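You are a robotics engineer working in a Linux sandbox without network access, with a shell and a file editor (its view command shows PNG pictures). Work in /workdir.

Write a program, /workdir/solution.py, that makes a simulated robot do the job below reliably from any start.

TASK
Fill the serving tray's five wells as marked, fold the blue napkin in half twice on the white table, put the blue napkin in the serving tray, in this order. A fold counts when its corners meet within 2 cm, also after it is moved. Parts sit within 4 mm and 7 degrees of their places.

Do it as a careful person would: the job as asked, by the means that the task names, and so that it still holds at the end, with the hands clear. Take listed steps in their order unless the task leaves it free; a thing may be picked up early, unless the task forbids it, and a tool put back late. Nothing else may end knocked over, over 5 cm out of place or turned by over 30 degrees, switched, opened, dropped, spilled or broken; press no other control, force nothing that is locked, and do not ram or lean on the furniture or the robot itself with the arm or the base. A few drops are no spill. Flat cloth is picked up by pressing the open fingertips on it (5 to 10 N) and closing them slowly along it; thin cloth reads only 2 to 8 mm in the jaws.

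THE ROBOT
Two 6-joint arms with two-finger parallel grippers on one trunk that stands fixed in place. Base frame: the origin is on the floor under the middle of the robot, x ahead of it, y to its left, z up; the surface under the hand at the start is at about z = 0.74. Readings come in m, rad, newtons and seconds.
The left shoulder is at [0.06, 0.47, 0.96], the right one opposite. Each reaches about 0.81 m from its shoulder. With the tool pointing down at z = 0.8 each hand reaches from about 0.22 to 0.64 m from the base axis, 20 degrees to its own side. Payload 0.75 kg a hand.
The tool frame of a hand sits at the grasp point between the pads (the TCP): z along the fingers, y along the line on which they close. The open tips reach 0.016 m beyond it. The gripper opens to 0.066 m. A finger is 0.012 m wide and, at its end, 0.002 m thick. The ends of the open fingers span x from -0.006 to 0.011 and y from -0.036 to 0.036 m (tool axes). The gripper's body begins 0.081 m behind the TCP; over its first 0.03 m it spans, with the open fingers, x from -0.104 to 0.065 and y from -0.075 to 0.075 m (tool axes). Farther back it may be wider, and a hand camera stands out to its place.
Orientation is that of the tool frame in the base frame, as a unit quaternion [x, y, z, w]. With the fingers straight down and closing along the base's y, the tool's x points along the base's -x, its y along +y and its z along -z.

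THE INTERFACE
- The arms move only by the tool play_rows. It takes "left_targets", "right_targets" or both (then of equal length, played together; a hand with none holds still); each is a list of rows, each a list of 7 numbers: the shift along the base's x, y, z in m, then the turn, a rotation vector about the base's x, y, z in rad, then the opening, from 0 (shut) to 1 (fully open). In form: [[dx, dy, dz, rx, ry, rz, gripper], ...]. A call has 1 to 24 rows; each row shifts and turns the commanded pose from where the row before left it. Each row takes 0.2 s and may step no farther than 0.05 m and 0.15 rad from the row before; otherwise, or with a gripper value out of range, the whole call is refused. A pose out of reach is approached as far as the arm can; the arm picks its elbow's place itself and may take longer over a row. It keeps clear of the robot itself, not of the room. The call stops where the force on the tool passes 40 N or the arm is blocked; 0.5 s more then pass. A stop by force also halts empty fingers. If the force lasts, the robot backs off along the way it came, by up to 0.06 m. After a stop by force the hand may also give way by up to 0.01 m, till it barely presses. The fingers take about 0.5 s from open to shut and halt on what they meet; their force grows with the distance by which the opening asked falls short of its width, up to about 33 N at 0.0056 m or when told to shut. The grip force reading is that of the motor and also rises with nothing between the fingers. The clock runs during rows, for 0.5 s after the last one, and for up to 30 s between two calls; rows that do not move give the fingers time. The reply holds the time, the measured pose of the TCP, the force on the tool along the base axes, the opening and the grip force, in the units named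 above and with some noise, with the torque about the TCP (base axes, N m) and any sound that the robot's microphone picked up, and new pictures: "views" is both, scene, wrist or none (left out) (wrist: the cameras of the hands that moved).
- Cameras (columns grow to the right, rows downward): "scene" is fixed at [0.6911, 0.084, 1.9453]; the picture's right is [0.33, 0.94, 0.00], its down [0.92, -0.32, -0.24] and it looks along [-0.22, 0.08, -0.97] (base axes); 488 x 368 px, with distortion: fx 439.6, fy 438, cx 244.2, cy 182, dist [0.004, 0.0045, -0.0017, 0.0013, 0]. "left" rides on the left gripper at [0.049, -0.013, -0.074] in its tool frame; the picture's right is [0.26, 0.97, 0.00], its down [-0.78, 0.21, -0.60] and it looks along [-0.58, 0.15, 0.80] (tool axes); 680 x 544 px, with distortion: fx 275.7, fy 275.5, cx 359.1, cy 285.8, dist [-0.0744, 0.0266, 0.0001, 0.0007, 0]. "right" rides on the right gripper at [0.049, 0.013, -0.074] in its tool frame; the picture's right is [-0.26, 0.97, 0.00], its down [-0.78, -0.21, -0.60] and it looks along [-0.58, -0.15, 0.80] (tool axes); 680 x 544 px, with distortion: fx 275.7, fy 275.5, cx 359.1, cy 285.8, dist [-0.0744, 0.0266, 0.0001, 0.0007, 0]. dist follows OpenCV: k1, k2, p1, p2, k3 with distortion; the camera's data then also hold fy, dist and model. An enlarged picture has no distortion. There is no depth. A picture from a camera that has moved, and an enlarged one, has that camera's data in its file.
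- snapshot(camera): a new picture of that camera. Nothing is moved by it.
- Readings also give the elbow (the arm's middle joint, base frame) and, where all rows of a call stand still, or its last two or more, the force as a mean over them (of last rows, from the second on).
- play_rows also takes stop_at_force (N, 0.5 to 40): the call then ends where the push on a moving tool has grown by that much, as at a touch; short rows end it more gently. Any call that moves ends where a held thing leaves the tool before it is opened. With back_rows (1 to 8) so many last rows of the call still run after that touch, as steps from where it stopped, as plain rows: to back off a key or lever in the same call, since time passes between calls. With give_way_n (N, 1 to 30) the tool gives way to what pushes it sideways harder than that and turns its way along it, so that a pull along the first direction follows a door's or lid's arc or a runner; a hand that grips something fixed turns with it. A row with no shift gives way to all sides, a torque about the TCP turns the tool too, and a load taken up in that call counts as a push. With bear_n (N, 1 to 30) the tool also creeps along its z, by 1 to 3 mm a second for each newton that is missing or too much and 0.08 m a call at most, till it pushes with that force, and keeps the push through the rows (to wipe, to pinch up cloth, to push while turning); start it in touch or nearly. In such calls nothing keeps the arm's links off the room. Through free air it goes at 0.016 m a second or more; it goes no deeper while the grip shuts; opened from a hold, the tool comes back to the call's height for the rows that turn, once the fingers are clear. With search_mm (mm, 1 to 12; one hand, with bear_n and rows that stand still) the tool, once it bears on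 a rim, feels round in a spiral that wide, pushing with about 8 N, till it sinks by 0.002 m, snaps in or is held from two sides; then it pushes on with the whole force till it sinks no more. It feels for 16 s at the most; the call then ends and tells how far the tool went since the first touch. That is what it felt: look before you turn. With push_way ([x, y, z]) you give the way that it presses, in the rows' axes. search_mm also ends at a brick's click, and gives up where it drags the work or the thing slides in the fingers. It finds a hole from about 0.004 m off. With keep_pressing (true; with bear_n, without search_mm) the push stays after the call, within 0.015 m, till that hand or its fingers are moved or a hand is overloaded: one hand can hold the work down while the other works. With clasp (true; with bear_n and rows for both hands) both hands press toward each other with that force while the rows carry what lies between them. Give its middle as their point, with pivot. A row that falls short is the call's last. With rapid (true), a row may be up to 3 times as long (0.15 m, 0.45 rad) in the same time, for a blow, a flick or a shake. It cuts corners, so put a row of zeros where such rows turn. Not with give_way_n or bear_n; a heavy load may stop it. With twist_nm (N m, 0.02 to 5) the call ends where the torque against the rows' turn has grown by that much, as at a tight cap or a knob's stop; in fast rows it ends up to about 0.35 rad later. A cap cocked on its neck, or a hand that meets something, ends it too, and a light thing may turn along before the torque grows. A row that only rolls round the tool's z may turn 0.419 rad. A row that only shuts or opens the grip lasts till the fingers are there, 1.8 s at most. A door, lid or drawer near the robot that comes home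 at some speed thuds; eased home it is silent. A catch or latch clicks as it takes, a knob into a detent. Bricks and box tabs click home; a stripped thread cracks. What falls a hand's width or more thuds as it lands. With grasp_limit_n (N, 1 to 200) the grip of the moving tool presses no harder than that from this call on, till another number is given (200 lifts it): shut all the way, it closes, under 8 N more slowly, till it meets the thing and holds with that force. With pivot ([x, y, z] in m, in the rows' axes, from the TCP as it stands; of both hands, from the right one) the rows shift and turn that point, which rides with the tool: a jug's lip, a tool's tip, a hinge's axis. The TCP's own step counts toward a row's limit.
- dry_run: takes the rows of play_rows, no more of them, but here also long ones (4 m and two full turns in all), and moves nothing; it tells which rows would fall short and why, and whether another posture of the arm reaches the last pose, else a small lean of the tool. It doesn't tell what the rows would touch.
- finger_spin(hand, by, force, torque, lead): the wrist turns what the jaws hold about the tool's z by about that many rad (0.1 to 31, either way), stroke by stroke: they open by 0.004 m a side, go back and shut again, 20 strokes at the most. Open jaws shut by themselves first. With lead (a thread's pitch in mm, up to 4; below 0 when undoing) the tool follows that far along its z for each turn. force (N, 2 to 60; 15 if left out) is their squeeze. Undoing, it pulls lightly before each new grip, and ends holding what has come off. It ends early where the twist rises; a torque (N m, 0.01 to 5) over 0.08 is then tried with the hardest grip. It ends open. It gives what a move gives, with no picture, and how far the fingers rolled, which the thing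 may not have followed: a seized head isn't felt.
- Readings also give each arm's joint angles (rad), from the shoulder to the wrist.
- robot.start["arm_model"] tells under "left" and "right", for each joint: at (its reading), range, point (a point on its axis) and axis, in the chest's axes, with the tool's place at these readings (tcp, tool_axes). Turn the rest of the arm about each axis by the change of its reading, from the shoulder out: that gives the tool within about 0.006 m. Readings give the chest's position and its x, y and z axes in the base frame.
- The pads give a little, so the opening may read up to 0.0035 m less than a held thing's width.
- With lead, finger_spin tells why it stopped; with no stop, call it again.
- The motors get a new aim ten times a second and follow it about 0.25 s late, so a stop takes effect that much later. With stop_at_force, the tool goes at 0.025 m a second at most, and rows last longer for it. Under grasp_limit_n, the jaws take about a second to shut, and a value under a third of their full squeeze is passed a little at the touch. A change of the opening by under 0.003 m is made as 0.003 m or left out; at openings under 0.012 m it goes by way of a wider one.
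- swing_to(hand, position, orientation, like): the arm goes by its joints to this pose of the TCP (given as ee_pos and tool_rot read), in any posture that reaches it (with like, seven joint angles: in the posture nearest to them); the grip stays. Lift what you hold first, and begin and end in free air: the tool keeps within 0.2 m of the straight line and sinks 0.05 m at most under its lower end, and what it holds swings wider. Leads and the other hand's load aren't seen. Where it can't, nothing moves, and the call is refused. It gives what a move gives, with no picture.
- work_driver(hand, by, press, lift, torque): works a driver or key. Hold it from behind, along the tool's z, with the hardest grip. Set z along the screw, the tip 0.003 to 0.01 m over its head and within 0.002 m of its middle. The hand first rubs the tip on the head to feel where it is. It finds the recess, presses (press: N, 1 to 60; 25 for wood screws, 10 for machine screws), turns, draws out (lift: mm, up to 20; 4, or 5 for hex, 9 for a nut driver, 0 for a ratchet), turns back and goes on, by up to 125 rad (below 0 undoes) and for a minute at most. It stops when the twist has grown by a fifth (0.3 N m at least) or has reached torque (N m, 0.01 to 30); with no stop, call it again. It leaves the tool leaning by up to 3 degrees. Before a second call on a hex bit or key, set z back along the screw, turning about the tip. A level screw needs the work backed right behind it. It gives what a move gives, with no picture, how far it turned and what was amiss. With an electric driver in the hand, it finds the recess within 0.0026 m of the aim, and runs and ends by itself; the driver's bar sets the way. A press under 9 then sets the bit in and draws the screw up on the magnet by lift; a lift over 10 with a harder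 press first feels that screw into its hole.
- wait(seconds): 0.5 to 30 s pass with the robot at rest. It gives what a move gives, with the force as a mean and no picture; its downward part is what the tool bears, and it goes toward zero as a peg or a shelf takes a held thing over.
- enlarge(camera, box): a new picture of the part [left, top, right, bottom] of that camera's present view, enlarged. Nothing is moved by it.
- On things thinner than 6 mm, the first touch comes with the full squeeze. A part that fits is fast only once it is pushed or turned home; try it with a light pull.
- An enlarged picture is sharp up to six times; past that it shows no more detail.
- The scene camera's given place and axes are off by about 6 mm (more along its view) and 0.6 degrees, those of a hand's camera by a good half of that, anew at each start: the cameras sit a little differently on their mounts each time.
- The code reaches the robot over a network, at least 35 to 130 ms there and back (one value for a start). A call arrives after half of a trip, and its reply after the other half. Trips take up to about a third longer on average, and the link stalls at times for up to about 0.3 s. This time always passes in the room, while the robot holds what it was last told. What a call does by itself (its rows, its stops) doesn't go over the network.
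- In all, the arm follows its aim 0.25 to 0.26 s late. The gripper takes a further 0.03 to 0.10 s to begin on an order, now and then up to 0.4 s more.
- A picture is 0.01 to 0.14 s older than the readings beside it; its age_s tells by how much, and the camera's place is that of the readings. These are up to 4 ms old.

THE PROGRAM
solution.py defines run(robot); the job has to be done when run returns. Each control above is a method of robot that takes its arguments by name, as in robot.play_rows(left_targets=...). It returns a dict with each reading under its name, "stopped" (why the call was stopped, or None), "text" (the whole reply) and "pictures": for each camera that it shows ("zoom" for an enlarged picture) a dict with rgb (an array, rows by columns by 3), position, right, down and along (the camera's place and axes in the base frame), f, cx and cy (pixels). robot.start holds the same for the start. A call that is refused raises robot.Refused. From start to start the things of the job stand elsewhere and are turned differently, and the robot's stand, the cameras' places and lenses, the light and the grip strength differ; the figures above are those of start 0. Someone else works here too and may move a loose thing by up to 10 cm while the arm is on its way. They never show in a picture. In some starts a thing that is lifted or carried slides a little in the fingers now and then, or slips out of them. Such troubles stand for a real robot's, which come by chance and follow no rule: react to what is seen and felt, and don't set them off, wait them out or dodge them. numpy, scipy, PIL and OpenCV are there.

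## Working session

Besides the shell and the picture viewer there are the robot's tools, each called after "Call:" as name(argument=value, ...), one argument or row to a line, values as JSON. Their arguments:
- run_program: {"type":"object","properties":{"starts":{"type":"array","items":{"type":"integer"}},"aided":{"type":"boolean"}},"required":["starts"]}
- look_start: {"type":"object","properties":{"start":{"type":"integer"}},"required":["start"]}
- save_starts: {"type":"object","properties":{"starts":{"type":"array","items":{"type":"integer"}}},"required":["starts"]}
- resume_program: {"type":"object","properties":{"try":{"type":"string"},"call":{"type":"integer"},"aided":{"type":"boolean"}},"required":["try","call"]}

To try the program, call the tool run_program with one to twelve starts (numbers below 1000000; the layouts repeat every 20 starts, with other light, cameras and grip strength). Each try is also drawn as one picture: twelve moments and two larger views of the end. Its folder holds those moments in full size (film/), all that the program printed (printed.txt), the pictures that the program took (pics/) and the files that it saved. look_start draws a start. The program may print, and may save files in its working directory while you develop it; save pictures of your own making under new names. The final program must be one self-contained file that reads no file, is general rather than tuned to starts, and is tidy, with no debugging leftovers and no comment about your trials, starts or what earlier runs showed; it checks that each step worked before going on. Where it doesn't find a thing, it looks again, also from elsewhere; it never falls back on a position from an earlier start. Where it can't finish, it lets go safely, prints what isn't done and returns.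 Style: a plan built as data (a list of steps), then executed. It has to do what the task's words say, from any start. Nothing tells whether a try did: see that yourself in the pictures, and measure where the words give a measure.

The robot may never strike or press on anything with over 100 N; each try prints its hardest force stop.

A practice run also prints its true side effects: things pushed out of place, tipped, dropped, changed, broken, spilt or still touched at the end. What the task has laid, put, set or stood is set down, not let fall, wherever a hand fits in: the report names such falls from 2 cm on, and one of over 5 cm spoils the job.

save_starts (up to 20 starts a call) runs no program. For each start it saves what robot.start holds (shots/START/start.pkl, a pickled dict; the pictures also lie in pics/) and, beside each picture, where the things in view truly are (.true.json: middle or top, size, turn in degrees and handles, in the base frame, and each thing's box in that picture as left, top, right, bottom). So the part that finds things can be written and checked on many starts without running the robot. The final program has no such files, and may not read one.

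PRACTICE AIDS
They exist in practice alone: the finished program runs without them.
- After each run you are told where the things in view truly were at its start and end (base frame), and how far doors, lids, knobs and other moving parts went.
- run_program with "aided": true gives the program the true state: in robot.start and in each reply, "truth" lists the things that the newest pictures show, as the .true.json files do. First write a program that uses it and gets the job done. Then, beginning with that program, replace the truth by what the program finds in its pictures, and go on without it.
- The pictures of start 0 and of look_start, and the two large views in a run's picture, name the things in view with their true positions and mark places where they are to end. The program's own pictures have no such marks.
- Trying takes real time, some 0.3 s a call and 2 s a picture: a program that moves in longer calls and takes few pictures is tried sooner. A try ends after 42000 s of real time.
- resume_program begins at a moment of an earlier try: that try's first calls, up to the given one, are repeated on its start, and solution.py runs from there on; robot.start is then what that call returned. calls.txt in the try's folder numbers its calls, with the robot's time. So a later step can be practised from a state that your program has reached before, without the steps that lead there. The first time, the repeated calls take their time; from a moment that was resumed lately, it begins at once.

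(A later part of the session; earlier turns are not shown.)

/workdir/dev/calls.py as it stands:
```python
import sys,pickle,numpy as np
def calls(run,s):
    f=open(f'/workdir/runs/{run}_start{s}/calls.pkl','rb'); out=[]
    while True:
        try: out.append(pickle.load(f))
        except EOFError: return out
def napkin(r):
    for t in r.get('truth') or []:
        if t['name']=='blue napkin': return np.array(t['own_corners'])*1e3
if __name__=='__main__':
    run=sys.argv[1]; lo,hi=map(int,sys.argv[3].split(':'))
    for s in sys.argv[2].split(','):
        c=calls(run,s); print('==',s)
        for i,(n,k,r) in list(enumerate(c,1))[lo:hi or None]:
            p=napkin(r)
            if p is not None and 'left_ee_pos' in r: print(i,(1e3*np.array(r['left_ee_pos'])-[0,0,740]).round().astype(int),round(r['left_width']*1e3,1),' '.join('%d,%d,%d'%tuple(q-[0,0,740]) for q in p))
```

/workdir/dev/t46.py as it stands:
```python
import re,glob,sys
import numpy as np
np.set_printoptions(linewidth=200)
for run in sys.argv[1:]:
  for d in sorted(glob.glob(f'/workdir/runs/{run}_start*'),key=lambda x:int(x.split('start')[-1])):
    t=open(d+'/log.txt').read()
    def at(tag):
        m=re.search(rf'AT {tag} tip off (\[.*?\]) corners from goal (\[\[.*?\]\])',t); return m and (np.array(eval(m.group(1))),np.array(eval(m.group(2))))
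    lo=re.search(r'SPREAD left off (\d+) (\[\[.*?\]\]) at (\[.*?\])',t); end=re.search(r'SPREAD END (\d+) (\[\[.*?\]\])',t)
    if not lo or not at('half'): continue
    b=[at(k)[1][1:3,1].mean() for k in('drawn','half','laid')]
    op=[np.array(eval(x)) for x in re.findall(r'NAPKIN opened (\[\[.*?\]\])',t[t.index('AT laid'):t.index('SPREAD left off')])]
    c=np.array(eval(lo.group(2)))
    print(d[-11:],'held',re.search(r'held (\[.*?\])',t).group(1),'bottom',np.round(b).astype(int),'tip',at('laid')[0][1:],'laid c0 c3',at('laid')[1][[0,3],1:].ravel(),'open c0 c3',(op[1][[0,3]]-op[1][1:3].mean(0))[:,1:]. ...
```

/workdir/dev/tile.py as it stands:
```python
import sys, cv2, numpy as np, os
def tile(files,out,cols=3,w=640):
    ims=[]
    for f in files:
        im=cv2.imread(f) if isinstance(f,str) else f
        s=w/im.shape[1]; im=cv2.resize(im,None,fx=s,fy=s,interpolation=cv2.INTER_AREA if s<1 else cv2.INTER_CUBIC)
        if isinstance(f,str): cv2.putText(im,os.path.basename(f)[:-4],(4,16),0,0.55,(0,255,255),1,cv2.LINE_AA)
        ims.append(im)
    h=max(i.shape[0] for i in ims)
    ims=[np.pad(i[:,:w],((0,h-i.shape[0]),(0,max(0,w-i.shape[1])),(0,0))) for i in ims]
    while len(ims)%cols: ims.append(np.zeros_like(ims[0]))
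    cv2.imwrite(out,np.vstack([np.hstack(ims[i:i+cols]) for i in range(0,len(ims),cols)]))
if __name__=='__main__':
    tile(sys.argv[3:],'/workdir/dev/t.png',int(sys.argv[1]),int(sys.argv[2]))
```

```bash
cd /workdir && cat src/d_tray_see.py
```

```text
# ---------------------------------------------------------------- seeing the tray and its parts

# The tray's frame lies on the table under its middle, with x along the row of wells and y toward that row.
TRAY_HALF = np.array([0.1495, 0.165])
BLOCK_Y, BLOCK_TOP, RIM_TOP, FLOOR_TOP, WELL_FLOOR = 0.075, 0.032, 0.0242, 0.006, 0.018
WELL_Y, LABEL_Y, LABEL_HALF = 0.1283, 0.087, np.array([0.02235, 0.00776])
BAY_MIDDLE, BAY_HALF = np.array([0.0, -0.0415, FLOOR_TOP]), np.array([0.141, 0.115])
TRAY_BOXES = np.array([[[-0.15, 0.073, 0], [0.15, 0.165, BLOCK_TOP]], [[-0.15, -0.165, 0], [0.15, -0.156, RIM_TOP]],
                       [[-0.15, -0.165, 0], [-0.141, 0.075, RIM_TOP]], [[0.141, -0.165, 0], [0.15, 0.075, RIM_TOP]],
                       [[-0.15, -0.165, 0], [0.15, 0.165, FLOOR_TOP]]])
WELL_LOOK, SIDE_LOOK = (0.45, 0.5, 0.5, 0.0), (0.5, 0.75, 0.9, 0.5)
CORNER_SIGNS = np.array([[-1, -1], [1, -1], [1, 1], [-1, 1]])

# A part's top is a bright ring as wide as its wall, or a cap with holes; hue is log(red / green) and log(blue / green)
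# there. It is held depth below its top. Its well lies behind the label with its name, which has the given look.
Part = namedtuple("Part", "name radius foot height wall holes hue contrast depth well_x well_radius label")
GLASS = Part("juice glass", 0.028, 0.0245, 0.080, 0.0024, 0, (0.05, 0.0), 0.1, 0.009, -0.11246, 0.02733, (-0.46, -0.77, -0.91, 0.4))
DIP = Part("dip pot", 0.025, 0.0215, 0.046, 0.003, 0, (-0.4, -0.3), 0.3, 0.003, -0.04316, 0.02436, (0.09, -0.54, -0.36, 0.25))
BUTTER = Part("butter pot", 0.0215, 0.018, 0.042, 0.003, 0, (0.15, -0.9), 0.3, 0.003, 0.02012, 0.02084, (-0.64, -0.76, -0.15, 0.35))
SALT = Part("salt shaker", 0.013, 0.013, 0.0535, 0.0, 6, (0.03, 0.0), 0.4, 0.011, 0.07341, 0.01531, (-0.69, -0.91, -1.03, 0.45))
PEPPER = Part("pepper shaker", 0.013, 0.013, 0.0535, 0.0, 3, (0.03, 0.0), 0.4, 0.011, 0.12135, 0.01518, (0.6, 0.43, 0.3, 0.0))
PARTS = (BUTTER, DIP, SALT, PEPPER, GLASS)
HOLE_RING, CAP_RISE = 0.0055, 0.0012
LEAST_MATCH = 0.3


def ring(count):
    angles = np.arange(count) * 2 * np.pi / count
    return np.stack([np.cos(angles), np.sin(angles), 0 * angles], 1)


def tray_edges(eye):
    """The tray's edges as seen from this point, all in the tray's frame."""
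    edges = Edges()
    for part in PARTS:
        edges += Edges.circle([part.well_x, WELL_Y, BLOCK_TOP], part.well_radius, WELL_LOOK, 24)
        corners = np.c_[[part.well_x, LABEL_Y] + CORNER_SIGNS * LABEL_HALF, [BLOCK_TOP] * 4]
        for index, count in enumerate((11, 4, 11, 4)):
            edges += Edges.line(corners[index], corners[(index + 1) % 4], part.label, count)
    x, y = TRAY_HALF
    corners = np.array([[-x, -y], [x, -y], [x, BLOCK_Y], [x, y], [-x, y], [-x, BLOCK_Y]])
    for start, end in zip(corners, np.roll(corners, -1, 0)):
        facing = np.cross([*(end - start), 0], UP)[:2] @ (eye[:2] - start) > 0
        height = 0 if facing else BLOCK_TOP if min(start[1], end[1]) >= BLOCK_Y else RIM_TOP
        edges += Edges.line([*start, height], [*end, height], SIDE_LOOK, int(np.linalg.norm(end - start) / 0.008))
    return edges


def spot_tray(view):
    """The tray's frame, roughly: where its brown shape and its two coloured labels match the picture best."""
    plan = Map(view, (0.0, -0.6), (1.1, 0.85), TABLE_Z + RIM_TOP, 0.005)
    red, green, blue = np.moveaxis(np.log(plan.shade + 0.03), -1, 0)
    brown = np.clip((red - blue - 0.15) / 0.15, 0, 1) * (green < -0.6) * (red > green)
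    layers = np.dstack([brown, blue > -0.4, green - red > 0.25, (green - blue > 0.5) & (green > -0.8)]).astype(np.float32)
    offsets = np.arange(-48, 49) * plan.cell
    options = []
    for yaw in np.radians(np.arange(0, 360, 4)):
        local = (grid(offsets, offsets, [0]) @ turn(UP * yaw)).reshape(len(offsets), len(offsets), 3)[..., :2]
        beyond = (abs(local) - TRAY_HALF).max(-1)
        labels = [(abs(local - [part.well_x, LABEL_Y]) < LABEL_HALF + 0.002).all(-1) for part in (DIP, BUTTER)]
        shapes = [beyond < 0, (beyond > 0) & (beyond < 0.02), *labels]
        template = np.dstack([shape * weight / shape.sum() for shape, weight in zip(shapes, (3, 1, 0.6, 0.6))])
        _, score, _, cell = cv2.minMaxLoc(cv2.matchTemplate(layers, template.astype(np.float32), cv2.TM_CCORR))
        options.append((score, yaw, plan.place(np.add(cell, 48))[0]))
    _, yaw, middle = max(options, key=lambda option: option[0])
    return flat(middle, yaw)


def fit_tray(view, frame):
    """The tray's frame from a rough one, and how far the scene camera has to be moved for its size to be right.

    None if the tray is not there.
    """
    camera = inverse(frame) @ view.camera
    edges, shifts = tray_edges(camera[:3, 3]), np.arange(-0.018, 0.0181, 0.003)
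    rough = best_camera(view, edges, camera, np.zeros(3), grid(shifts, shifts, [0], [0], [0], 4 * shifts), 3)
    steps = np.c_[np.eye(6)[:, [0, 1, 5]] * [0.01, 0.01, 0.05], np.r_[0.015 * unit(rough[:3, 3]), 0, 0, 0]]
    fit = Fit(view, lambda x: edges, lambda x: nudged(rough, steps @ x, np.zeros(3)), np.zeros(4), (5, 3, 3))
    note("tray fit", fit.count, round(fit.share, 2), 1e3 * steps @ fit.x)
    if fit.share < 0.45:
        return None
    frame = view.camera @ inverse(nudged(rough, steps[:, :3] @ fit.x[:3], np.zeros(3)))
    return frame, frame[:3, :3] @ steps[:3, 3] * fit.x[3]


def circle_colours(view, frame, steps, radii, count):
    """The log colours on circles round the frame's origin after each of the steps, and where the first is in view."""
    circles = (np.reshape(radii, (-1, 1, 1)) * ring(count)).reshape(-1, 3) @ frame[:3, :3].T
    points = frame[:3, 3] + steps[:, None, :3] + circles + np.cross(steps[:, None, 3:], circles)
    pixels = view.project(points).reshape(len(steps), len(radii), count, 2)
    return np.log(view.colour(pixels) + 8), view.sees(pixels[:, 0])


def top_match(view, part, frame, steps, width):
    """How well the picture shows the part's top after each of these steps from the frame at its middle; 1 is best."""
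    radii = part.radius + np.array([width, -width, width - part.wall, -width - part.wall][:4 if part.wall else 2])
    colours, seen = circle_colours(view, frame, steps, radii, 36)
    hues = colours[:, 1, :, ::2] - colours[:, 1, :, 1:2]
    light = colours[..., 1:].mean(-1) if part.hue[1] > -0.1 else colours[..., 1]
    rises = [light[:, 1] - light[:, 0]] + ([light[:, 2] - light[:, 3]] if part.wall else [])
    rise = np.mean([np.maximum(np.tanh(rise / part.contrast), -0.4) for rise in rises], 0)
    return (rise * np.exp(-((hues - part.hue) ** 2).sum(-1) / 0.3) * seen).sum(1) / np.maximum(seen.sum(1), 22)


def outline(view, part, frame, count=48):
    """Points round the part as the camera sees it with its top at the frame, and the directions that lead out of it."""
    rims = apply(frame, np.r_[part.radius * ring(32), part.foot * ring(32) - UP * part.height])
    hull = rims[cv2.convexHull(view.project(rims).astype(np.float32), returnPoints=False)[:, 0]]
    hull = np.r_[hull, hull[:1]]
    ways = np.r_[0, np.cumsum(np.linalg.norm(np.diff(view.project(hull), axis=0), axis=1))]
    points = np.stack([np.interp(np.arange(count) * ways[-1] / count, ways, values) for values in hull.T], 1)
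    return points, unit(np.cross(np.roll(points, -1, 0) - np.roll(points, 1, 0), points - view.camera[:3, 3]))


def outline_match(view, part, frame, steps, width):
    """How well the picture shows the part's outline after each of the steps, against any background."""
    points, outward = outline(view, part, frame)
    points = points + steps[:, None, :3] + np.cross(steps[:, None, 3:], points - frame[:3, 3])
    pixels = [view.project(points + side * 0.7 * width * outward) for side in (-1, 1)]
    inner, outer = (np.log(view.colour(each) + 8) for each in pixels)
    seen = view.sees(pixels[1])
    return (np.tanh(np.linalg.norm(inner - outer, axis=-1) / 0.5) * seen).sum(1) / np.maximum(seen.sum(1), 24)


def close_match(view, part, frame, steps, width):
    """The same from near by: by both edges of a rim, by the holes in a cap, or by the outline if the cap is edge-on."""
    if part.wall:
        radii = part.radius + 0.45 * np.array([width, -width] * 2) - [0, 0, part.wall, part.wall]
        colours, _ = circle_colours(view, frame, steps, radii, 48)
        return np.tanh(np.linalg.norm(colours[:, ::2] - colours[:, 1::2], axis=-1) / (2 * part.contrast)).mean((1, 2))
    if unit(view.camera[:3, 3] - frame[:3, 3]) @ frame[:3, 2] < 0.5:
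        return outline_match(view, part, frame, steps, width)
    colours, _ = circle_colours(view, frame @ pose(UP * CAP_RISE), steps, HOLE_RING + np.array([0, -0.002, 0.002]), 48)
    light = colours.mean(-1)
    dark = np.tanh((light[:, 1:].min(1) - light[:, 0]) / 0.5)
    dark -= np.maximum(np.roll(dark, 3, 1), np.roll(dark, -3, 1)).clip(0)
    return dark.clip(0).reshape(len(steps), part.holes, -1).mean(1).max(1)


def refine_top(view, part, frame, ways, reach, match=top_match):
    """The frame of the part's top, sought up to reach along each of the ways (steps of length 1), and its match."""
    for spacing, width in ((0.0015 if match is top_match else 0.001, 0.0014), (0.0004, 0.001), (0.00015, 0.0008)):
        offsets = spacing * np.arange(-round(reach / spacing), round(reach / spacing) + 1)
        steps = grid(*[offsets] * len(ways)) @ ways
        scores = match(view, part, frame, steps, width)
        frame, reach = nudged(frame, steps[scores.argmax()]), spacing
    return frame, scores.max()


def side_light(views, part, top):
    """How light the part's side is, from the pictures that show it."""
    lights, weights = [], []
    for view in views:
        eye = view.camera[:3, 3] - top[:3, 3]
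        pixels = view.project(top[:3, 3] + part.radius * level(heading(eye)) - np.outer(np.linspace(0.02, 0.04, 6), UP))
        lights.append(view.colour(pixels)[:, 2].mean() / view.white)
        weights.append(view.sees(pixels).all() * np.clip(np.linalg.norm(eye[:2]) - part.radius, 0, 0.4 * eye[2]) / eye[2])
    return np.average(lights, weights=np.square(weights) + 1e-9)


def ground_height(points):
    """How high a part stands at these places in the tray's frame: on the table, in the bay, on the block or in a well."""
    on_tray = (abs(points[:, :2]) < TRAY_HALF).all(1)
    in_well = np.min([np.hypot(points[:, 0] - part.well_x, points[:, 1] - WELL_Y) for part in PARTS], 0) < 0.012
    return np.select([in_well, on_tray & (points[:, 1] > BLOCK_Y), on_tray], [WELL_FLOOR + 0.003, BLOCK_TOP, FLOOR_TOP], 0.0)


def spot_parts(view, parts, tray, reach, taken):
    """The frames of these parts' tops within reach of the tray's bay, apart from the places that are taken."""
    offsets = np.arange(-reach, reach, 0.002)
    places = grid(offsets, offsets, [0]) + BAY_MIDDLE * [1, 1, 0]
    places = apply(tray, places + np.outer(ground_height(places), UP))
    found = {}
    for part in parts:
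        free, frame = places, pose(UP * part.height)
        for other, top in {**taken, **found}.items():
            free = free[np.linalg.norm((free - top[:3, 3])[:, :2], axis=1) > 0.9 * (part.radius + other.radius)]
        steps = np.c_[free, 0 * free]
        scores = np.concatenate([top_match(view, part, frame, chunk, 0.0015) for chunk in np.array_split(steps, 20)])
        top, score = refine_top(view, part, nudged(frame, steps[scores.argmax()]), np.eye(6)[:2], 0.003)
        note("spotted", part.name, round(score, 2), 1e3 * top[:3, 3])
        if score > LEAST_MATCH:
            found[part] = top
    return found
```

```bash
cd /workdir && cat src/e_fill.py
```

```text
# ---------------------------------------------------------------- filling the wells

DOWN = [0, 0, -1]
PAD = np.array([0.0025, 0.0, 0.0])
CRUISE_Z = TABLE_Z + 0.138
PARKS = {"left": ([0.24, 0.56, 1.0], [0.12, 0.70, 1.0]), "right": ([0.24, -0.50, 1.0], [0.12, -0.66, 1.0])}
ROBOT_PLATE = np.array([[[-0.3, -0.7, 0.0], [0.19, 0.7, 0.84]]])
HAND_BOXES = np.array([[[-0.026, -0.076, -0.098], [0.026, 0.076, -0.068]], [[-0.106, -0.023, -0.135], [-0.03, 0.023, -0.092]],
                       [[0.02, -0.03, -0.088], [0.066, 0.03, -0.062]], [[-0.03, -0.03, -0.23], [0.03, 0.03, -0.098]]])
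HAND_POINTS = np.concatenate([grid(*np.linspace(low, high, 5).T) for low, high in HAND_BOXES])


def hand_points(opening):
    """Points on the hand, in the tool's frame."""
    fingers = [(x, side * (opening / 2 + 0.003 + 0.34 * back), TIP[2] - back) for back in np.arange(0, 0.085, 0.007)
               for x in np.linspace(-0.002 - 0.35 * back, 0.009 + 0.2 * back, 3) for side in (-1, 1)]
    return np.r_[HAND_POINTS, fingers]


def box_distance(points, boxes):
    beyond = np.maximum(boxes[:, 0] - points[:, None], points[:, None] - boxes[:, 1])
    return np.linalg.norm(np.maximum(beyond, 0), axis=2).min()


def cruising(arm, tool):
    """This pose, raised if need be till the hand clears all that stands on the table."""
    return arm.leaning(raised(tool, max(0.0, CRUISE_Z - tool[2, 3])), spare=0.008)


def park(body, arms, place=0):
    """Takes the hands out of the scene camera's way."""
    body.travel({arm: [cruising(arm, arm.tool), pose(PARKS[arm.name][place], pointing_down(-0.3 * arm.hand))] for arm in arms})


class Tray:
    """Where the tray stands and where the top of each part is; the parts' frames are kept in the tray's frame."""

    def __init__(self):
        self.frame, self.tops, self.seated = np.eye(4), {}, set()

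    def top(self, part):
        return self.frame @ self.tops[part]

    def seat(self, part):
        """Where the part's top is when it stands in its well."""
        return self.frame @ pose([part.well_x, WELL_Y, WELL_FLOOR + part.height])

    def is_seated(self, view, part):
        top, match = refine_top(view, part, self.seat(part), np.eye(6)[:2], 0.006)
        note("seated?", part.name, round(match, 2), 1e3 * gap(self.seat(part), top)[:2])
        return match > LEAST_MATCH and np.linalg.norm(gap(self.seat(part), top)[:2]) < 0.004

    def put(self, part, top):
        self.tops[part] = inverse(self.frame) @ top

    def survey(self, body):
        """Finds the tray and its parts from above, with the arms parked elsewhere if something is missing."""
        for place in range(2):
            park(body, body.arms.values(), place)
            rough = spot_tray(body.scene_view())
            view = body.scene_view(apply(rough, np.c_[CORNER_SIGNS * (TRAY_HALF + 0.04), np.zeros(4)]))
            found = fit_tray(view, rough)
            if found is None:
                continue
            self.frame, shift = found
            body.scene_shift += shift
            view.camera[:3, 3] += shift
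            tops = {part: self.seat(part) for part in PARTS if self.is_seated(view, part)}
            self.seated = set(tops)
            for reach in (0.17, 0.28):
                missing = [part for part in PARTS if part not in tops]
                tops.update(spot_parts(view, missing, self.frame, reach, tops))
            self.tops = {part: inverse(self.frame) @ top for part, top in tops.items()}
            if len(tops) == len(PARTS):
                break
        if not self.tops:
            raise Trouble("the tray and its parts are not in sight")
        return view

    def look(self, body, arm, loose=0.001):
        """The hand camera's picture, placed by the tray's edges in it; None if they are not where they should be."""
        view = body.hand_view(arm)
        for part in self.tops:
            ends = [apply(self.top(part), part.radius * ring(12) - UP * depth) for depth in (0, part.height)]
            cv2.fillConvexPoly(view.hidden, cv2.convexHull(view.project(np.concatenate(ends)).astype(np.int32)), 1)
        for slide in (loose, 0.004):
            moved = arm.take_bearings(view, lambda eye: tray_edges(apply(inverse(self.frame), eye)).moved(self.frame), slide)
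            if moved is not None:
                self.frame = moved @ self.frame
                return body.hand_view(arm)
        return None

    def clearance(self, points, apart=None):
        """How near these points come to the tray and the parts other than apart."""
        local = apply(inverse(self.frame), points)
        distances = [box_distance(local, TRAY_BOXES)]
        for part, top in self.tops.items():
            if part != apart:
                beyond = np.c_[np.linalg.norm(local[:, :2] - top[:2, 3], axis=1) - part.radius, local[:, 2] - top[2, 3]]
                distances.append(np.linalg.norm(np.maximum(beyond, 0), axis=1).min())
        return min(distances)


def get_bearings(body, tray):
    """Finds the tray and the parts, learns how the left hand truly lies, and tells the two shakers apart."""
    arm, views = body.left, [tray.survey(body)]
    for turned, aside in ((-0.7, 0.03), (0.7, -0.03), (0.0, 0.06), (-1.4, -0.06)):
        middle = tray.frame[:3, 3] + UP * 0.165
        yaw = arm.bearing(middle) + turned
        over = arm.leaning(pose(middle + aside * np.cross(UP, level(arm.bearing(middle))), pointing_down(yaw)), spare=0.03)
        body.travel({arm: over}, {arm: FULL_OPENING}, views="wrist")
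        views += filter(None, [tray.look(body, arm)])
        if len(views) > 2:
            break
    if len(views) < 2:
        raise Trouble("the left hand's camera does not find the tray")
    loose = [part for part in (PEPPER, SALT) if part in tray.tops and part not in tray.seated]
    lights = sorted((side_light(views, part, tray.top(part)), index) for index, part in enumerate(loose))
    note("shakers", lights)
    if len(loose) == 2:
        tray.tops[PEPPER], tray.tops[SALT] = [tray.tops[loose[index]] for _, index in lights]
    elif loose and not tray.seated & {PEPPER, SALT}:
        tray.tops[SALT if lights[0][0] > 0.24 else PEPPER] = tray.tops.pop(loose[0])


def holding(part, top, axes):
    """The tool's pose when it holds the part whose top is there."""
    return pose(top[:3, 3] - UP * part.depth - axes[:3, :3] @ PAD, axes)


def wide_opening(part):
    return min(FULL_OPENING, 2 * part.radius + 0.022)


def choose_grips(arm, tray, part, tried):
    """The tool's axes for taking the part and for seating it: equally leant, in reach, clear, and with a good view.

    Those like the tried ones are shunned.
    """
    landmarks = apply(tray.frame, tray_edges(UP).points)

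    def options(top, lean, opening):
        for yaw in np.radians(np.arange(0, 360, 12)):
            tool = holding(part, top, pointing_down(yaw, lean))
            if not arm.reaches(tool, 0.012):
                continue
            points = apply(tool, hand_points(opening))
            room = min(tray.clearance(points, part), box_distance(points, ROBOT_PLATE))
            seen = apply(inverse(tool @ arm.mount), landmarks)
            in_view = (abs(seen[:, 0]) < 1.1 * seen[:, 2]) & (abs(seen[:, 1] + 0.6 * seen[:, 2]) < 0.4 * seen[:, 2])
            if room > 0.002:
                again = sum(np.linalg.norm(gap(tool, other)) < 0.3 for other in tried)
                strain = 12 * max(0.0, arm.span(tool) - 0.54)
                yield 0.008 / min(room, 0.014) + 20 / (in_view.sum() + 8) + 0.4 * again + strain, arm.angles_for(tool)[5], tool

    choices = []
    for lean in np.radians([0, 8, -8, 16, -16, 22, -22, 28, -28, 33, -33, 38, -38, 43, -43]):
        if choices and min(choice[0] for choice in choices) < 1.4 + 1.5 * abs(lean):
            break
        if part.holes and lean < -0.3:
            continue
        places = list(options(tray.seat(part), lean, 2 * part.radius + 0.008))
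        for cost, roll, pick in options(tray.top(part), lean, wide_opening(part)) if places else ():
            choices += [(cost + more + 1.5 * abs(lean) + 0.2 * abs(end - roll) + 0.05 * abs(roll - arm.angles[5]), pick, place)
                        for more, end, place in places if abs(end - roll) < 2.2]
    if not choices:
        raise Trouble(f"there is no room to hold the {part.name}")
    cost, pick, place = min(choices, key=lambda choice: choice[0])
    note("grips", part.name, round(cost, 2), "lean", np.degrees(np.arccos(min(1, -pick[2, 2]))).round(), np.sign(pick[2, 0]), np.degrees([arm.angles_for(t)[5] for t in (pick, place)]), "room", round(1e3 * tray.clearance(apply(pick, hand_points(wide_opening(part))), part)), round(1e3 * tray.clearance(apply(place, hand_points(2 * part.radius + 0.008)), part)))
    return pick, place


def take_part(body, tray, part, axes):
    """Grips the part where it stands; returns the frame of its top in the tool's frame, or None if that failed."""
    arm = body.left

    def over(height):
        return raised(holding(part, tray.top(part), axes), height + part.depth + TIP[2])

    def sight(*searches):
        view, top = tray.look(body, arm) or body.hand_view(arm), tray.top(part)
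        for match, reach in searches:
            top, score = refine_top(view, part, top, np.eye(6)[:2], reach, match)
            note("sighted", part.name, round(score, 2), 1e3 * gap(tray.top(part), top)[:2], 1e3 * gap(holding(part, top, axes), arm.tool)[:3])
            if score < LEAST_MATCH:
                return False
        tray.put(part, top)
        return True

    body.travel({arm: [cruising(arm, arm.tool), cruising(arm, over(0.02)), over(0.02)]}, {arm: wide_opening(part)}, views="wrist")
    if not sight((top_match, 0.015)):
        return None
    if np.linalg.norm(gap(arm.tool, over(0.02))[:2]) > 0.006:
        body.travel({arm: over(0.016)})
    body.ease(arm, PAD, apply(over(0.005), PAD), 0.012, views="wrist")
    if not sight((top_match, 0.005), (close_match, 0.003)):
        return None
    goal = apply(tray.top(part), -UP * part.depth)
    if not body.ease(arm, PAD, goal, 0.012) and apply(arm.tool, PAD)[2] < goal[2] + 0.005:
        body.grip({arm: 0.0}, rows=3, views="wrist")
        if abs(arm.width - 2 * part.radius + 0.001) < 0.005 and sight((close_match, 0.005)):
            return inverse(arm.tool) @ tray.top(part)
        body.grip({arm: wide_opening(part)})
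    body.move({arm: raised(arm.tool, 0.04)}, step=0.02)
    return None


def carry_way(arm, tray, part, held, goal):
    """The lowest way to the goal on which the hand and the part in it clear the other things."""
    foot = apply(held, np.concatenate([part.radius * ring(12) - UP * share * part.height for share in (0.5, 1)]))
    points = np.r_[hand_points(arm.width), foot]
    for height in np.arange(goal[2, 3], goal[2, 3] + 0.09, 0.008):
        ends = [raised(tool, max(0.0, height - tool[2, 3])) for tool in (arm.tool, goal)]
        if min(tray.clearance(apply(tool, points), part) for tool in straight(*ends, 0.01)[:-1] or ends) > 0.012:
            break
    return [*ends, goal]


def find_in_hand(view, part, top, across):
    """The frame of the held part's top, expected at top, with across the line on which the fingers close.

    None if the part has tilted or slid too far to be seated.
    """
    keep("hand", view, part, top, across)
    ways = np.array([[*np.cross(across, UP), 0, 0, 0], [*UP, 0, 0, 0], [0, 0, 0, *(25 * across)]])
    slid, best = refine_top(view, part, top, ways if part.wall else np.eye(6)[:2], 0.008, close_match)
    same, step = close_match(view, part, top, np.zeros((1, 6)), 0.0008)[0], gap(top, slid)
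    note("in hand", round(same, 2), round(best, 2), 1e3 * step)
    if same > max(LEAST_MATCH, best - 0.15):
        return top
    slight = np.linalg.norm(step[3:]) < 0.06 if part.wall else np.linalg.norm(step[:2]) < 0.003
    return slid if slight and best > LEAST_MATCH else None


def seat_part(body, tray, part, held, axes):
    """Lowers the held part into its well and lets go; False, with the hand raised, if it slides or does not go in."""
    arm, depth = body.left, BLOCK_TOP - WELL_FLOOR

    def over_well():
        top = pose(tray.seat(part)[:3, 3] + UP * (depth + 0.018), axes[:3, :3] @ held[:3, :3])
        return nudged(top, np.r_[0, 0, 0, np.cross(top[:3, 2], UP)]) @ inverse(held)

    def rim():
        return apply(tray.frame, [part.well_x, WELL_Y, BLOCK_TOP])

    def foot():
        """The place of the part's foot from the middle of the well's rim, by a look at both."""
        nonlocal held
        tray.put(part, arm.tool @ held)
        view = tray.look(body, arm) if arm.width > part.radius else None
        top = view and find_in_hand(view, part, arm.tool @ held, arm.tool[:3, 1])
        if top is None:
            raise Trouble(f"the {part.name} or the tray has moved")
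        held = inverse(arm.tool) @ top
        note("foot", part.name, 1e3 * (apply(top, -UP * part.height) - rim()))
        return apply(top, -UP * part.height) - rim()

    def lower(height):
        body.ease(arm, apply(held, -UP * part.height), rim() + UP * height, 0.004, views="wrist")
        return foot()

    def enters():
        for height in (0.006, 0.004, 0.003, 0.002):
            if np.linalg.norm(lower(height)[:2]) < 0.0008:
                break
        if lower(-0.005)[2] > -0.0025:
            return False
        body.ease(arm, apply(held, -UP * part.height), rim() + UP * (0.001 - depth), 0.004)
        reached = apply(arm.tool @ held, -UP * part.height) - rim(); note("reached", 1e3 * reached)
        return reached[2] < -0.0085 and np.linalg.norm(reached[:2]) < 0.003

    try:
        body.travel({arm: carry_way(arm, tray, part, held, over_well())}, step=0.03, views="wrist")
        if np.linalg.norm(foot()[:2]) > 0.006:
            body.travel({arm: over_well()})
        lower(0.011)
        if not any(enters() for _ in range(3)):
            raise Trouble(f"the {part.name} is caught on the rim")
    except Trouble as trouble:
        print(f"Trying again: {trouble}.")
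        note("NOT SEATED", trouble)
        body.move({arm: raised(arm.tool, 0.03)}, step=0.015)
        return False
    body.grip({arm: 2 * part.radius + 0.008}, rows=2)
    body.travel({arm: raised(arm.aim_tool, 0.045)}, step=0.015, views="wrist")
    tray.put(part, tray.seat(part))
    return True


def put_back(body, tray, part, held, grip):
    """Stands the held part where it was taken; grip is the tool's pose of that moment in the tray's frame."""
    arm = body.left
    if arm.width > part.radius and tray.look(body, arm) is None:
        tray.survey(body)
    if arm.width > part.radius:
        body.travel({arm: carry_way(arm, tray, part, held, raised(tray.frame @ grip, 0.045))}, step=0.03)
        body.travel({arm: raised(tray.frame @ grip, 0.012)}, step=0.015)
        body.grip({arm: 0.0}, rows=7, bear_n=2, push_way=DOWN)
    body.grip({arm: wide_opening(part)}, rows=4)
    body.move({arm: raised(arm.tool, 0.045)}, step=0.015)


def fill_well(body, tray, part):
    """Takes the part to its well; if it is not where it was seen, slides or is lost, it is sought and taken again."""
    arm, tried = body.left, []
    for attempt in range(7):
        if attempt:
            get_bearings(body, tray)
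        if part in tray.tops and part not in tray.seated:
            pick, place = choose_grips(arm, tray, part, tried)
            tried += [pick, place]
            held = take_part(body, tray, part, pick)
            if held is None:
                continue
            grip = inverse(tray.frame) @ arm.tool
            if not seat_part(body, tray, part, held, place):
                put_back(body, tray, part, held, grip)
            elif tray.is_seated(tray.look(body, arm) or body.hand_view(arm), part):
                tray.seated.add(part)
        if part in tray.seated:
            return
    raise Trouble(f"the {part.name} is not in its well")
```

```bash
cd /workdir && cat src/c_cloth_see.py; sed -n 85,145p src/b_arm.py; python3 dev/t46.py 043 044
```

```text
# ---------------------------------------------------------------- seeing the napkin

CHECK_LOOK = (0.85, 0.52, 0.17, 0.25)
CHECK_PITCH, STRIPE, CHECKS = 0.0603, 0.0133, 6
HALF_SIDE = CHECKS * CHECK_PITCH / 2
WORK_AREA = ((0.16, -0.42), (0.86, 0.62))


class Map:
    """A picture redrawn as seen from straight above, on a level plane; rows run along x and columns along y."""

    def __init__(self, view, low, high, height, cell=0.001):
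        self.low, self.cell, self.height = np.array(low[:2], float), cell, height
        axes = [np.arange(a, b, cell) for a, b in zip(low[:2], high[:2])]
        self.points = grid(*axes, [height]).reshape(len(axes[0]), len(axes[1]), 3)
        pixels = view.project(self.points)
        self.seen = view.sees(pixels, 0)
        self.rgb = view.colour(pixels, 0.5) * self.seen[..., None]
        bright = self.rgb[self.seen] if self.seen.any() else np.ones((1, 3))
        self.white = np.median(bright[bright.min(1) >= np.percentile(bright.min(1), 85)], 0)
        self.shade = self.rgb / np.maximum(self.white, 1)

    def place(self, columns_rows):
        cells = np.asarray(columns_rows, float).reshape(-1, 2)[:, ::-1]
        return np.c_[self.low + cells * self.cell, np.full(len(cells), self.height)]

    def cells(self, points):
        return ((np.asarray(points)[..., :2] - self.low) / self.cell)[..., ::-1]

    def blueness(self):
        red, _, blue = np.moveaxis(self.shade, -1, 0)
        return (blue - red) / (blue + red + 0.1)


def check_edges(plan):
    """The outlines of the napkin's dark squares."""
    dark = plan.blueness() > 0.27
    red = cv2.GaussianBlur(plan.shade[..., 0], (0, 0), 0.8)
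    slope = np.stack(np.gradient(cv2.GaussianBlur(red, (0, 0), 1.2))[::-1], -1)
    edges = Edges()
    for outline in cv2.findContours(dark.astype(np.uint8), cv2.RETR_LIST, cv2.CHAIN_APPROX_NONE)[0]:
        if cv2.contourArea(outline) * plan.cell ** 2 < 4e-4:
            continue
        cells = outline[::8, 0].astype(np.float32)
        outward = unit(sample(slope, cells))
        offsets = np.arange(-4, 4.1, 0.25)
        rise = np.maximum(np.gradient(sample(red, cells[:, None] + outward[:, None] * offsets[:, None]), axis=1), 0)
        weights = np.maximum(rise - 0.5 * rise.max(1, keepdims=True), 0) + 1e-9
        cells = cells + outward * ((weights * offsets).sum(1) / weights.sum(1))[:, None]
        across = np.c_[outward[:, ::-1], np.zeros(len(cells))]
        edges += Edges(plan.place(cells), np.cross(UP, across), [CHECK_LOOK] * len(cells))[rise.sum(1) > 0.2]
    return edges


def flat(point, yaw):
    """A frame on the table."""
    return pose([point[0], point[1], TABLE_Z], turn(UP * yaw))


def on_table(points):
    return points * [1, 1, 0] + UP * TABLE_Z


def rigid_fit(points, places):
    """The level shift and turn that take the points closest to the places."""
    a, b = points - points.mean(0), places - places.mean(0)
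    rotation = turn(UP * np.arctan2(np.cross(a, b)[:, 2].sum(), (a * b)[:, :2].sum()))
    return pose(places.mean(0) - rotation @ points.mean(0), rotation)


class Cloth:
    """What a picture shows of the napkin: its outline, the middles of its whole dark squares, and their edges."""

    def __init__(self, view, height, area):
        self.plan = plan = Map(view, *area, height)
        self.blue = blue = cv2.GaussianBlur(plan.blueness(), (0, 0), 1.0) * (plan.shade[..., 2] > 0.3)
        squares = cv2.morphologyEx((blue > 0.27).astype(np.uint8), cv2.MORPH_OPEN, np.ones((5, 5)))
        cloth = cv2.morphologyEx((blue > 0.045) * cv2.dilate(squares, np.ones((45, 45))), cv2.MORPH_CLOSE, np.ones((5, 5)))
        labels, count = ndimage.label(cv2.morphologyEx(cloth, cv2.MORPH_OPEN, np.ones((3, 3))))
        darks = ndimage.sum(blue > 0.27, labels, np.arange(count + 1))
        if darks[1:].max(initial=0) * plan.cell ** 2 < 0.003:
            raise Trouble("the napkin is not in sight")
        mask = ndimage.binary_fill_holes(labels == 1 + darks[1:].argmax())
        self.outline = plan.place(cv2.findContours(mask.astype(np.uint8), cv2.RETR_EXTERNAL, cv2.CHAIN_APPROX_NONE)[0][0])
        self.share = mask.sum() * plan.cell ** 2 / (2 * HALF_SIDE) ** 2
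        self.edges = check_edges(plan)
        red = cv2.GaussianBlur(plan.shade[..., 0], (0, 0), 0.8)
        dark = mask & (red < (np.median(red[mask & (blue > 0.27)]) + np.median(red[mask & (blue < 0.2)])) / 2)
        dark = cv2.morphologyEx(dark.astype(np.uint8), cv2.MORPH_OPEN, np.ones((7, 7)))
        _, _, stats, middles = cv2.connectedComponentsWithStats(dark)
        sizes = stats[:, cv2.CC_STAT_AREA] * (plan.cell / (CHECK_PITCH - STRIPE)) ** 2
        self.squares = plan.place(middles[(sizes > 0.8) & (sizes < 1.25)])

    def box(self):
        """The frame of the smallest rectangle round the outline, turned by 45 degrees at most, and its sides."""
        corners = cv2.boxPoints(cv2.minAreaRect(self.outline[:, :2].astype(np.float32)))
        frame = flat(corners.mean(0), wrap(4 * heading(corners[1] - corners[0])) / 4)
        return frame, np.ptp(apply(inverse(frame), self.outline), axis=0)[:2]

    def border(self, point, outward, width=0.015):
        """The outline's outermost place on the line through the point."""
        offsets = self.outline - point
        reach = offsets[abs(offsets @ np.cross(UP, outward)) < width] @ outward
        if not len(reach):
            raise Trouble("the napkin's border is hidden")
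        return point + outward * np.median(reach[reach > reach.max() - 0.006])

    def blueness_at(self, points):
        return sample(self.blue, self.plan.cells(points))


class Weave:
    """The napkin's own shape, taken while it lies open: where its threads run, in a frame at its middle.

    Once it is folded, the frame is that of the layer which was last seen on top.
    """

    def __init__(self):
        self.frame, self.threads, self.squares, self.weights = np.eye(4), None, None, None

    def learn(self, cloth):
        frame, _ = cloth.box()
        if len(cloth.squares) < 30:
            raise Trouble("the napkin is not seen lying open")
        local = apply(inverse(frame), cloth.squares)[:, :2]
        index = np.round((local - (local.min(0) + local.max(0)) / 2) / CHECK_PITCH - 0.5) + 0.5
        self.threads = np.c_[index * CHECK_PITCH, np.zeros(len(index))]
        for axis, way in enumerate(np.eye(3)[:2]):
            beyond = [cloth.squares[index[:, axis] * side > 2] + side * CHECK_PITCH / 2 * frame[:3, axis] for side in (-1, 1)]
            low, high = (np.median(cloth.blueness_at(points)) for points in beyond)
            self.threads += np.sign(low - high) * STRIPE / 2 * way
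        self.frame = rigid_fit(self.threads, cloth.squares)
        self.squares = apply(inverse(self.frame), cloth.squares)
        nearness = self.nearness(self.threads)
        self.weights = np.linalg.solve(nearness + 0.01 * np.eye(len(nearness)), self.squares - self.threads)

    def nearness(self, threads):
        distances = np.linalg.norm(np.reshape(threads, (-1, 1, 3)) - self.threads, axis=2)
        return np.exp(-0.5 * (distances / 0.08) ** 2)

    def at(self, along, across):
        """Where the point lies that is that far from the middle, counted along the threads."""
        threads = np.stack(np.broadcast_arrays(along, across, 0.0), -1)
        return on_table(apply(self.frame, threads + (self.nearness(threads) @ self.weights).reshape(threads.shape)))

    def follow(self, cloth, guess, uppermost):
        """Finds the frame of the part that is uppermost (a test on thread places), from a guess."""
        own = self.squares[uppermost(self.threads)]
        for reach in (0.029, 0.015, 0.006):
            distances = np.linalg.norm(apply(guess, own)[:, None] - cloth.squares, axis=2)
            matched = distances.min(1, initial=1) < reach
            if matched.sum() < max(2, len(own) / 2):
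                raise Trouble("the napkin's top layer does not lie flat")
            guess = rigid_fit(own[matched], cloth.squares[distances.argmin(1)[matched]])
        self.frame = guess


def see_napkin(body, height):
    """The napkin in an enlarged scene picture, taken to lie at this height over the table."""
    outline = Cloth(body.scene_view(), TABLE_Z + height, WORK_AREA).outline[:, :2]
    middle, half = (outline.min(0) + outline.max(0)) / 2, np.maximum(np.ptp(outline, axis=0) / 2 + 0.04, 0.2)
    view = body.scene_view(grid(*np.transpose([middle - half, middle + half]), [TABLE_Z]))
    return Cloth(view, TABLE_Z + height, (middle - half - 0.05, middle + half + 0.05))

    def rows(self, plan, plain):
        """The rows of play_rows for a list of readings with their openings, and the command after each of them.

        Plain rows keep the lead as it is. A row that moves the fingers gets a small shift, or it would wait for them.
        """
        rows, commands, aim, angles, opening = [], [self.command], self.aim, self.angles_for(self.aim), self.opening
        for reading, width in plan:
            if plain:
                command = nudged(reading, gap(self.aim, self.command))
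            else:
                before, angles = angles, self.angles_for(reading)
                self.senses = np.clip(self.senses + wrap(angles - before) / 0.001, -1, 1)
                self.trim *= np.exp(-np.linalg.norm(gap(aim, reading)[:3]) / 0.1)
                command = nudged(reading, self.lead(angles) + self.trim)
            step = gap(commands[-1], command)
            if len(plan) > 2 and width != opening and np.linalg.norm(step[:2]) < 0.00095:
                step[:2] += unit(reading[:2, 0]) * np.copysign(0.001, step[:2] @ reading[:2, 0])
            step /= max(1.0, np.linalg.norm(step[:3]) / 0.0495, np.linalg.norm(step[3:]) / 0.148)
            rows.append([*step.tolist(), float(np.clip(width / FULL_OPENING, 0, 1))])
            commands.append(nudged(commands[-1], step))
            aim, opening = reading, width
        return rows, commands[1:]

    def kinematics(self, angles):
        """The tool's pose at these joint angles, and how it moves with each of them."""
        frame, axes, points = np.eye(4), [], []
        for axis, point, change in zip(self.joint_axes, self.joint_points, angles - self.rest_angles):
            axes.append(frame[:3, :3] @ axis)
            points.append(apply(frame, point))
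            rotation = cv2.Rodrigues(axis * change)[0]
            frame = frame @ pose(point - rotation @ point, rotation)
        tool = frame @ self.rest_tool
        return tool, np.r_[np.cross(axes, tool[:3, 3] - points).T, np.transpose(axes)]

    def angles_for(self, tool, wrist=None):
        """The joint angles that give this pose, with the elbow up and the wrist bent down (1), up (-1) or as it is."""
        reach = apply(tool, self.wrist) - self.shoulder
        rest_reach = self.joint_points[4] - self.shoulder
        swing = wrap(heading(reach) - heading(rest_reach)) * self.joint_axes[0, 2]
        angles = np.r_[self.rest_angles[0] + swing, 0.3, 1.6, 0.0, 1.2, 0.0]
        angles[5] = turn_vector(tool[:3, :3] @ self.kinematics(angles)[0][:3, :3].T) @ self.kinematics(angles)[1][3:, 5]
        for _ in range(14):
            reached, slopes = self.kinematics(angles)
            step = np.linalg.solve(slopes.T @ slopes + 1e-5 * np.eye(6), slopes.T @ gap(reached, tool))
            angles = angles + step / max(1.0, 2.5 * abs(step).max())
            if abs(step).max() < 2e-4:
                break
        if angles[4] * (wrist or self.angles[4]) < 0:
            angles[3:] = angles[3:] * [1, -1, 1] + [np.pi, 0, np.pi]
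        return np.r_[angles[:3], wrap(angles[3:])]

    def bring(self, angles, joints, point, target):
        """Changes these three of the angles till the point, given in the tool's frame, is at the target."""
        for _ in range(5):
            tool, slopes = self.kinematics(angles)
            moves = slopes[:3, joints] + np.cross(slopes[3:, joints].T, tool[:3, :3] @ point).T
            angles[joints] += np.linalg.solve(moves.T @ moves + 1e-5 * np.eye(3), moves.T @ (target - apply(tool, point)))
        return self.kinematics(angles)[0]

    def wrist_way(self, angles, wrist_angles, tips):
043_start60 held [43, 29, -9] bottom [ 2 11 15] tip [39 13] laid c0 c3 [64 27 55 30] open c0 c3 [-10   0 -14   1] off [-11 -13] end [-1 -2]
043_start61 held [45, 25, -9] bottom [10 12  4] tip [36 13] laid c0 c3 [68 29 44 33] open c0 c3 [62 29 42 28] off [-40 -33] end 
043_start62 held [44, 28, -8] bottom [ 3 10 -2] tip [36 13] laid c0 c3 [64 19 49 32] open c0 c3 [64 16 46 26] off [-20 -23] end [ -7 -12]
043_start63 held [46, 30, -8] bottom [ 1 11 12] tip [35 15] laid c0 c3 [73 13 51 37] open c0 c3 [ 24  32 -21   0] off [-17 -20] end [-4 -5]
043_start64 held [46, 28, -9] bottom [ 2  2 -1] tip [37 12] laid c0 c3 [77 14 47 33] open c0 c3 [-2  2 -4  2] off [-1 -3] end [18 15]
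043_start65 held [44, 30, -12] bottom [ 2 10 10] tip [35 12] laid c0 c3 [64 24 47 31] open c0 c3 [ -5   0 -10   0] off [ -6 -10] end [1 1]
043_start67 held [42, 30, -11] bottom [2 2 0] tip [38 13] laid c0 c3 [62 26 54 33] open c0 c3 [ 0  1 -4  2] off [ 0 -3] end [10 10]
043_start68 held [45, 28, -7] bottom [ 3 12 16] tip [39 13] laid c0 c3 [67 25 58 29] open c0 c3 [ 28  30 -14   1] off [ -9 -13] end [3 0]
043_start70 held [44, 31, -11] bottom [ 4 14 16] tip [38 14] laid c0 c3 [67 28 55 33] open c0 c3 [-12   2 -13   1] off [-12 -12] end [-2 -1]
043_start71 held [45, 30, -11] bottom [ 2 12 12] tip [37 12] laid c0 c3 [65 26 52 33] open c0 c3 [ -8   2 -12   1] off [ -9 -11] end [0 1]
043_start74 held [42, 31, -11] bottom [1 5 8] tip [37 14] laid c0 c3 [79 19 51 33] open c0 c3 [-12   0 -14   1] off [-12 -13] end [0 2]
043_start77 held [46, 29, -10] bottom [2 7 8] tip [38 13] laid c0 c3 [76 17 51 33] open c0 c3 [-14   0 -16   0] off [-14 -15] end [0 0]
044_start60 held [46, 28, -8] bottom [ 2 10 12] tip [37 15] laid c0 c3 [64 17 53 28] open c0 c3 [52  4 44 16] off [-35 -40] end 
044_start61 held [43, 29, -11] bottom [3 2 0] tip [36 14] laid c0 c3 [59 32 54 31] open c0 c3 [ 50  14 -29   0] off [-28 -29] end 
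044_start62 held [45, 29, -6] bottom [2 5 7] tip [36 14] laid c0 c3 [62 22 52 34] open c0 c3 [50 12 42 24] off [-32 -33] end 
044_start63 held [43, 28, -6] bottom [1 5 8] tip [37 15] laid c0 c3 [60 29 56 32] open c0 c3 [46 22 40 22] off [-39 -43] end 
044_start64 held [46, 29, -11] bottom [2 3 2] tip [35 15] laid c0 c3 [61 28 52 33] open c0 c3 [54  5 42 23] off [-32 -31] end 
044_start65 held [41, 30, -9] bottom [ 2 10 12] tip [34 15] laid c0 c3 [65 13 51 31] open c0 c3 [52 10 40 22] off [-35 -37] end 
044_start67 held [44, 30, -11] bottom [2 2 2] tip [37 15] laid c0 c3 [63 29 56 31] open c0 c3 [54 10 45 24] off [-27 -28] end 
044_start68 held [44, 30, -11] bottom [ 2 12 16] tip [35 14] laid c0 c3 [60 30 54 32] open c0 c3 [40 12 29 22] off [-46 -48] end 
044_start70 held [43, 30, -11] bottom [ 3 10  4] tip [34 15] laid c0 c3 [62 21 47 30] open c0 c3 [60  8 48 19] off [-25 -27] end 
044_start71 held [46, 31, -11] bottom [2 8 2] tip [36 14] laid c0 c3 [62 26 51 33] open c0 c3 [ 58   5 -30   0] off [-27 -29] end 
044_start74 held [45, 28, -9] bottom [ 1  4 12] tip [36 15] laid c0 c3 [67 22 53 34] open c0 c3 [51 18 38 22] off [-33 -36] end 
044_start77 held [43, 30, -10] bottom [2 5 7] tip [37 13] laid c0 c3 [61 27 54 31] open c0 c3 [50 20 38 24] off [-32 -35] end 
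```

```bash
cd /workdir && sed -n '/AT drawn/,/SPREAD left off/p' runs/044_start68/log.txt | cut -c1-260; cat dev/pic2.py; ls runs/044_start68/pics | tail -40
```

```text
AT drawn tip off [-39, 215, 187] corners from goal [[10, 239, 198], [-1, 5, 1], [-1, 0, 1], [2, 231, 205]] top 0.946 w 2.0
[58] t=116.0 (406) | r [379.  -31.1 837.3] e[ 5.2 -9.3 -4.6] F[ 5.  8. -3.] w1.7 | l [478.1  33.4 836.3] e[-2.8  0.2 -2.6] F[-8.  7.  3.] w2.0 
    hands 65 [-98, -49, -2] [-120.  -32.    4.] [-77.  17.  90.]
AT half tip off [-51, 77, 85] corners from goal [[-9, 109, 94], [2, 14, 1], [3, 11, 2], [-15, 98, 102]] top 0.843 w 2.0
    end slid [0, 1, 0]
[60] t=118.0 (416) | r [381.8 -53.1 802.4] e[ 3.6 -2.2 -1.7] F[0. 1. 3.] w1.7 | l [487.2  -7.1 800.8] e[ 0.8 -1.3 -0.1] F[-8.  8.  4.] w2.0 
    hands 56 [-104, -31, -2] [-123.  -31.   10.] [-111.   16.  122.]
AT half tip off [-48, 35, 49] corners from goal [[-5, 67, 59], [2, 14, 1], [3, 11, 2], [-12, 56, 66]] top 0.807 w 2.0
    end slid [0, 0, 0]
[62] t=120.0 (426) | r [381.8 -49.9 767.9] e[ 4.3 -3.8 -0.2] F[-3. -6.  3.] w1.7 | l [485.4  -7.7 765.4] e[-1.  -1.7  0.4] F[-8.  5.  5.] w2.0 
    hands 52 [-103, -27, -1] [-118.  -30.    4.] [-122.   17.  134.]
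AT laid tip off [-50, 35, 14] corners from goal [[-4, 60, 30], [2, 18, 1], [3, 15, 2], [-13, 54, 32]] top 0.779 w 2.0
[63] t=121.5 (434) | r [393.1 -68.5 763.7] e[-2.6 -1.  -5.2] F[ 4.  6. -4.] w44.4 
    NAPKIN opened [[530, -9, 769], [542, -48, 741], [543, -52, 742], [522, -16, 772]] 0.779 0.23 d03 d12 d01 d23 d02 d13 11 4 49 51 52 49
[64] t=123.6 (443) | r [398.7 -73.2 842.1] e[ 3.3 -5.7 -6.7] F[ 1.  1. -5.] w44.4 
[65] t=127.0 (456) | r [ 245.4 -510.8  992.3] e[  4.7 -10.6  -7.3] F[-2.  2. -3.] w44.4 
[66] t=128.5 (462) | l [492.8 -22.7 781.8] e[ 2.6  0.5 -0.7] F[-9. 10.  4.] w45.5 
    NAPKIN opened [[530, -10, 754], [543, -48, 741], [544, -52, 742], [525, -21, 763]] 0.779 0.24 d03 d12 d01 d23 d02 d13 15 4 42 42 46 39
[67] t=131.3 (469) | l [499.4 -67.7 858. ] e[ 3.  -0.1 -4.3] F[-1.  1. -3.] w45.5 
SPREAD left off 50 [[2, -46, 1], [0, 2, 1], [0, -2, 2], [-6, -48, 1]] at [546, -27] top 0.779 0.28
"""usage: pic2.py COLS WIDTH run:starts:kind:call,call ... (pictures by my call number, nearest at or after)"""
import sys, glob, os, cv2, numpy as np; sys.path.insert(0,'/workdir/dev')
from tile import tile
from calls import calls
def files(run,s,kind):
    d=f'/workdir/runs/{run}_start{s}/pics/'
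    ids=sorted({int(os.path.basename(x).split('_')[0]) for x in glob.glob(d+'*.png')})[1:]
    withpics=[i for i,(n,k,r) in enumerate(calls(run,s),1) if n in('snapshot','enlarge') or k.get('views') not in (None,'none')]
    if len(ids)!=len(withpics): print('count mismatch',len(ids),len(withpics))
    return {c:f for c,i in zip(withpics,ids) for f in [f'{d}{i:03d}_{kind}.png'] if os.path.exists(f)}
if __name__=='__main__':
    ims=[]
    for a in sys.argv[3:]:
        run,starts,kind,idx=a.split(':')
        for s in starts.split(','):
            fs=files(run,s,kind)
            for i in map(int,idx.split(',')):
                c=min(x for x in fs if x>=i) if i>=0 else sorted(fs)[i]
                im=cv2.LUT(cv2.imread(fs[c]),((np.arange(256)/255)**0.8*255).astype('uint8')); cv2.putText(im,f's{s} {c} {kind}',(4,24),0,0.8*im.shape[1]/680,(0,255,255),2,cv2.LINE_AA); ims.append(im)
    tile(ims,'/workdir/dev/t.png',int(sys.argv[1]),int(sys.argv[2]))
070_right.json
070_right.png
071_scene.json
071_scene.png
072_zoom.json
072_zoom.png
073_left.json
073_left.png
073_right.json
073_right.png
073_scene.json
073_scene.png
074_zoom.json
074_zoom.png
075_left.json
075_left.png
075_right.json
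075_right.png
075_scene.json
075_scene.png
076_zoom.json
076_zoom.png
077_left.json
077_left.png
077_right.json
077_right.png
077_scene.json
077_scene.png
078_right.json
078_right.png
079_right.json
079_right.png
082_left.json
082_left.png
083_left.json
083_left.png
088_scene.json
088_scene.png
089_zoom.json
089_zoom.png
```

```bash
cd /workdir && python3 dev/pic2.py 3 500 044:68:zoom:59,61,70 044:68:left:58,60,62
```

```text
(no output)
```

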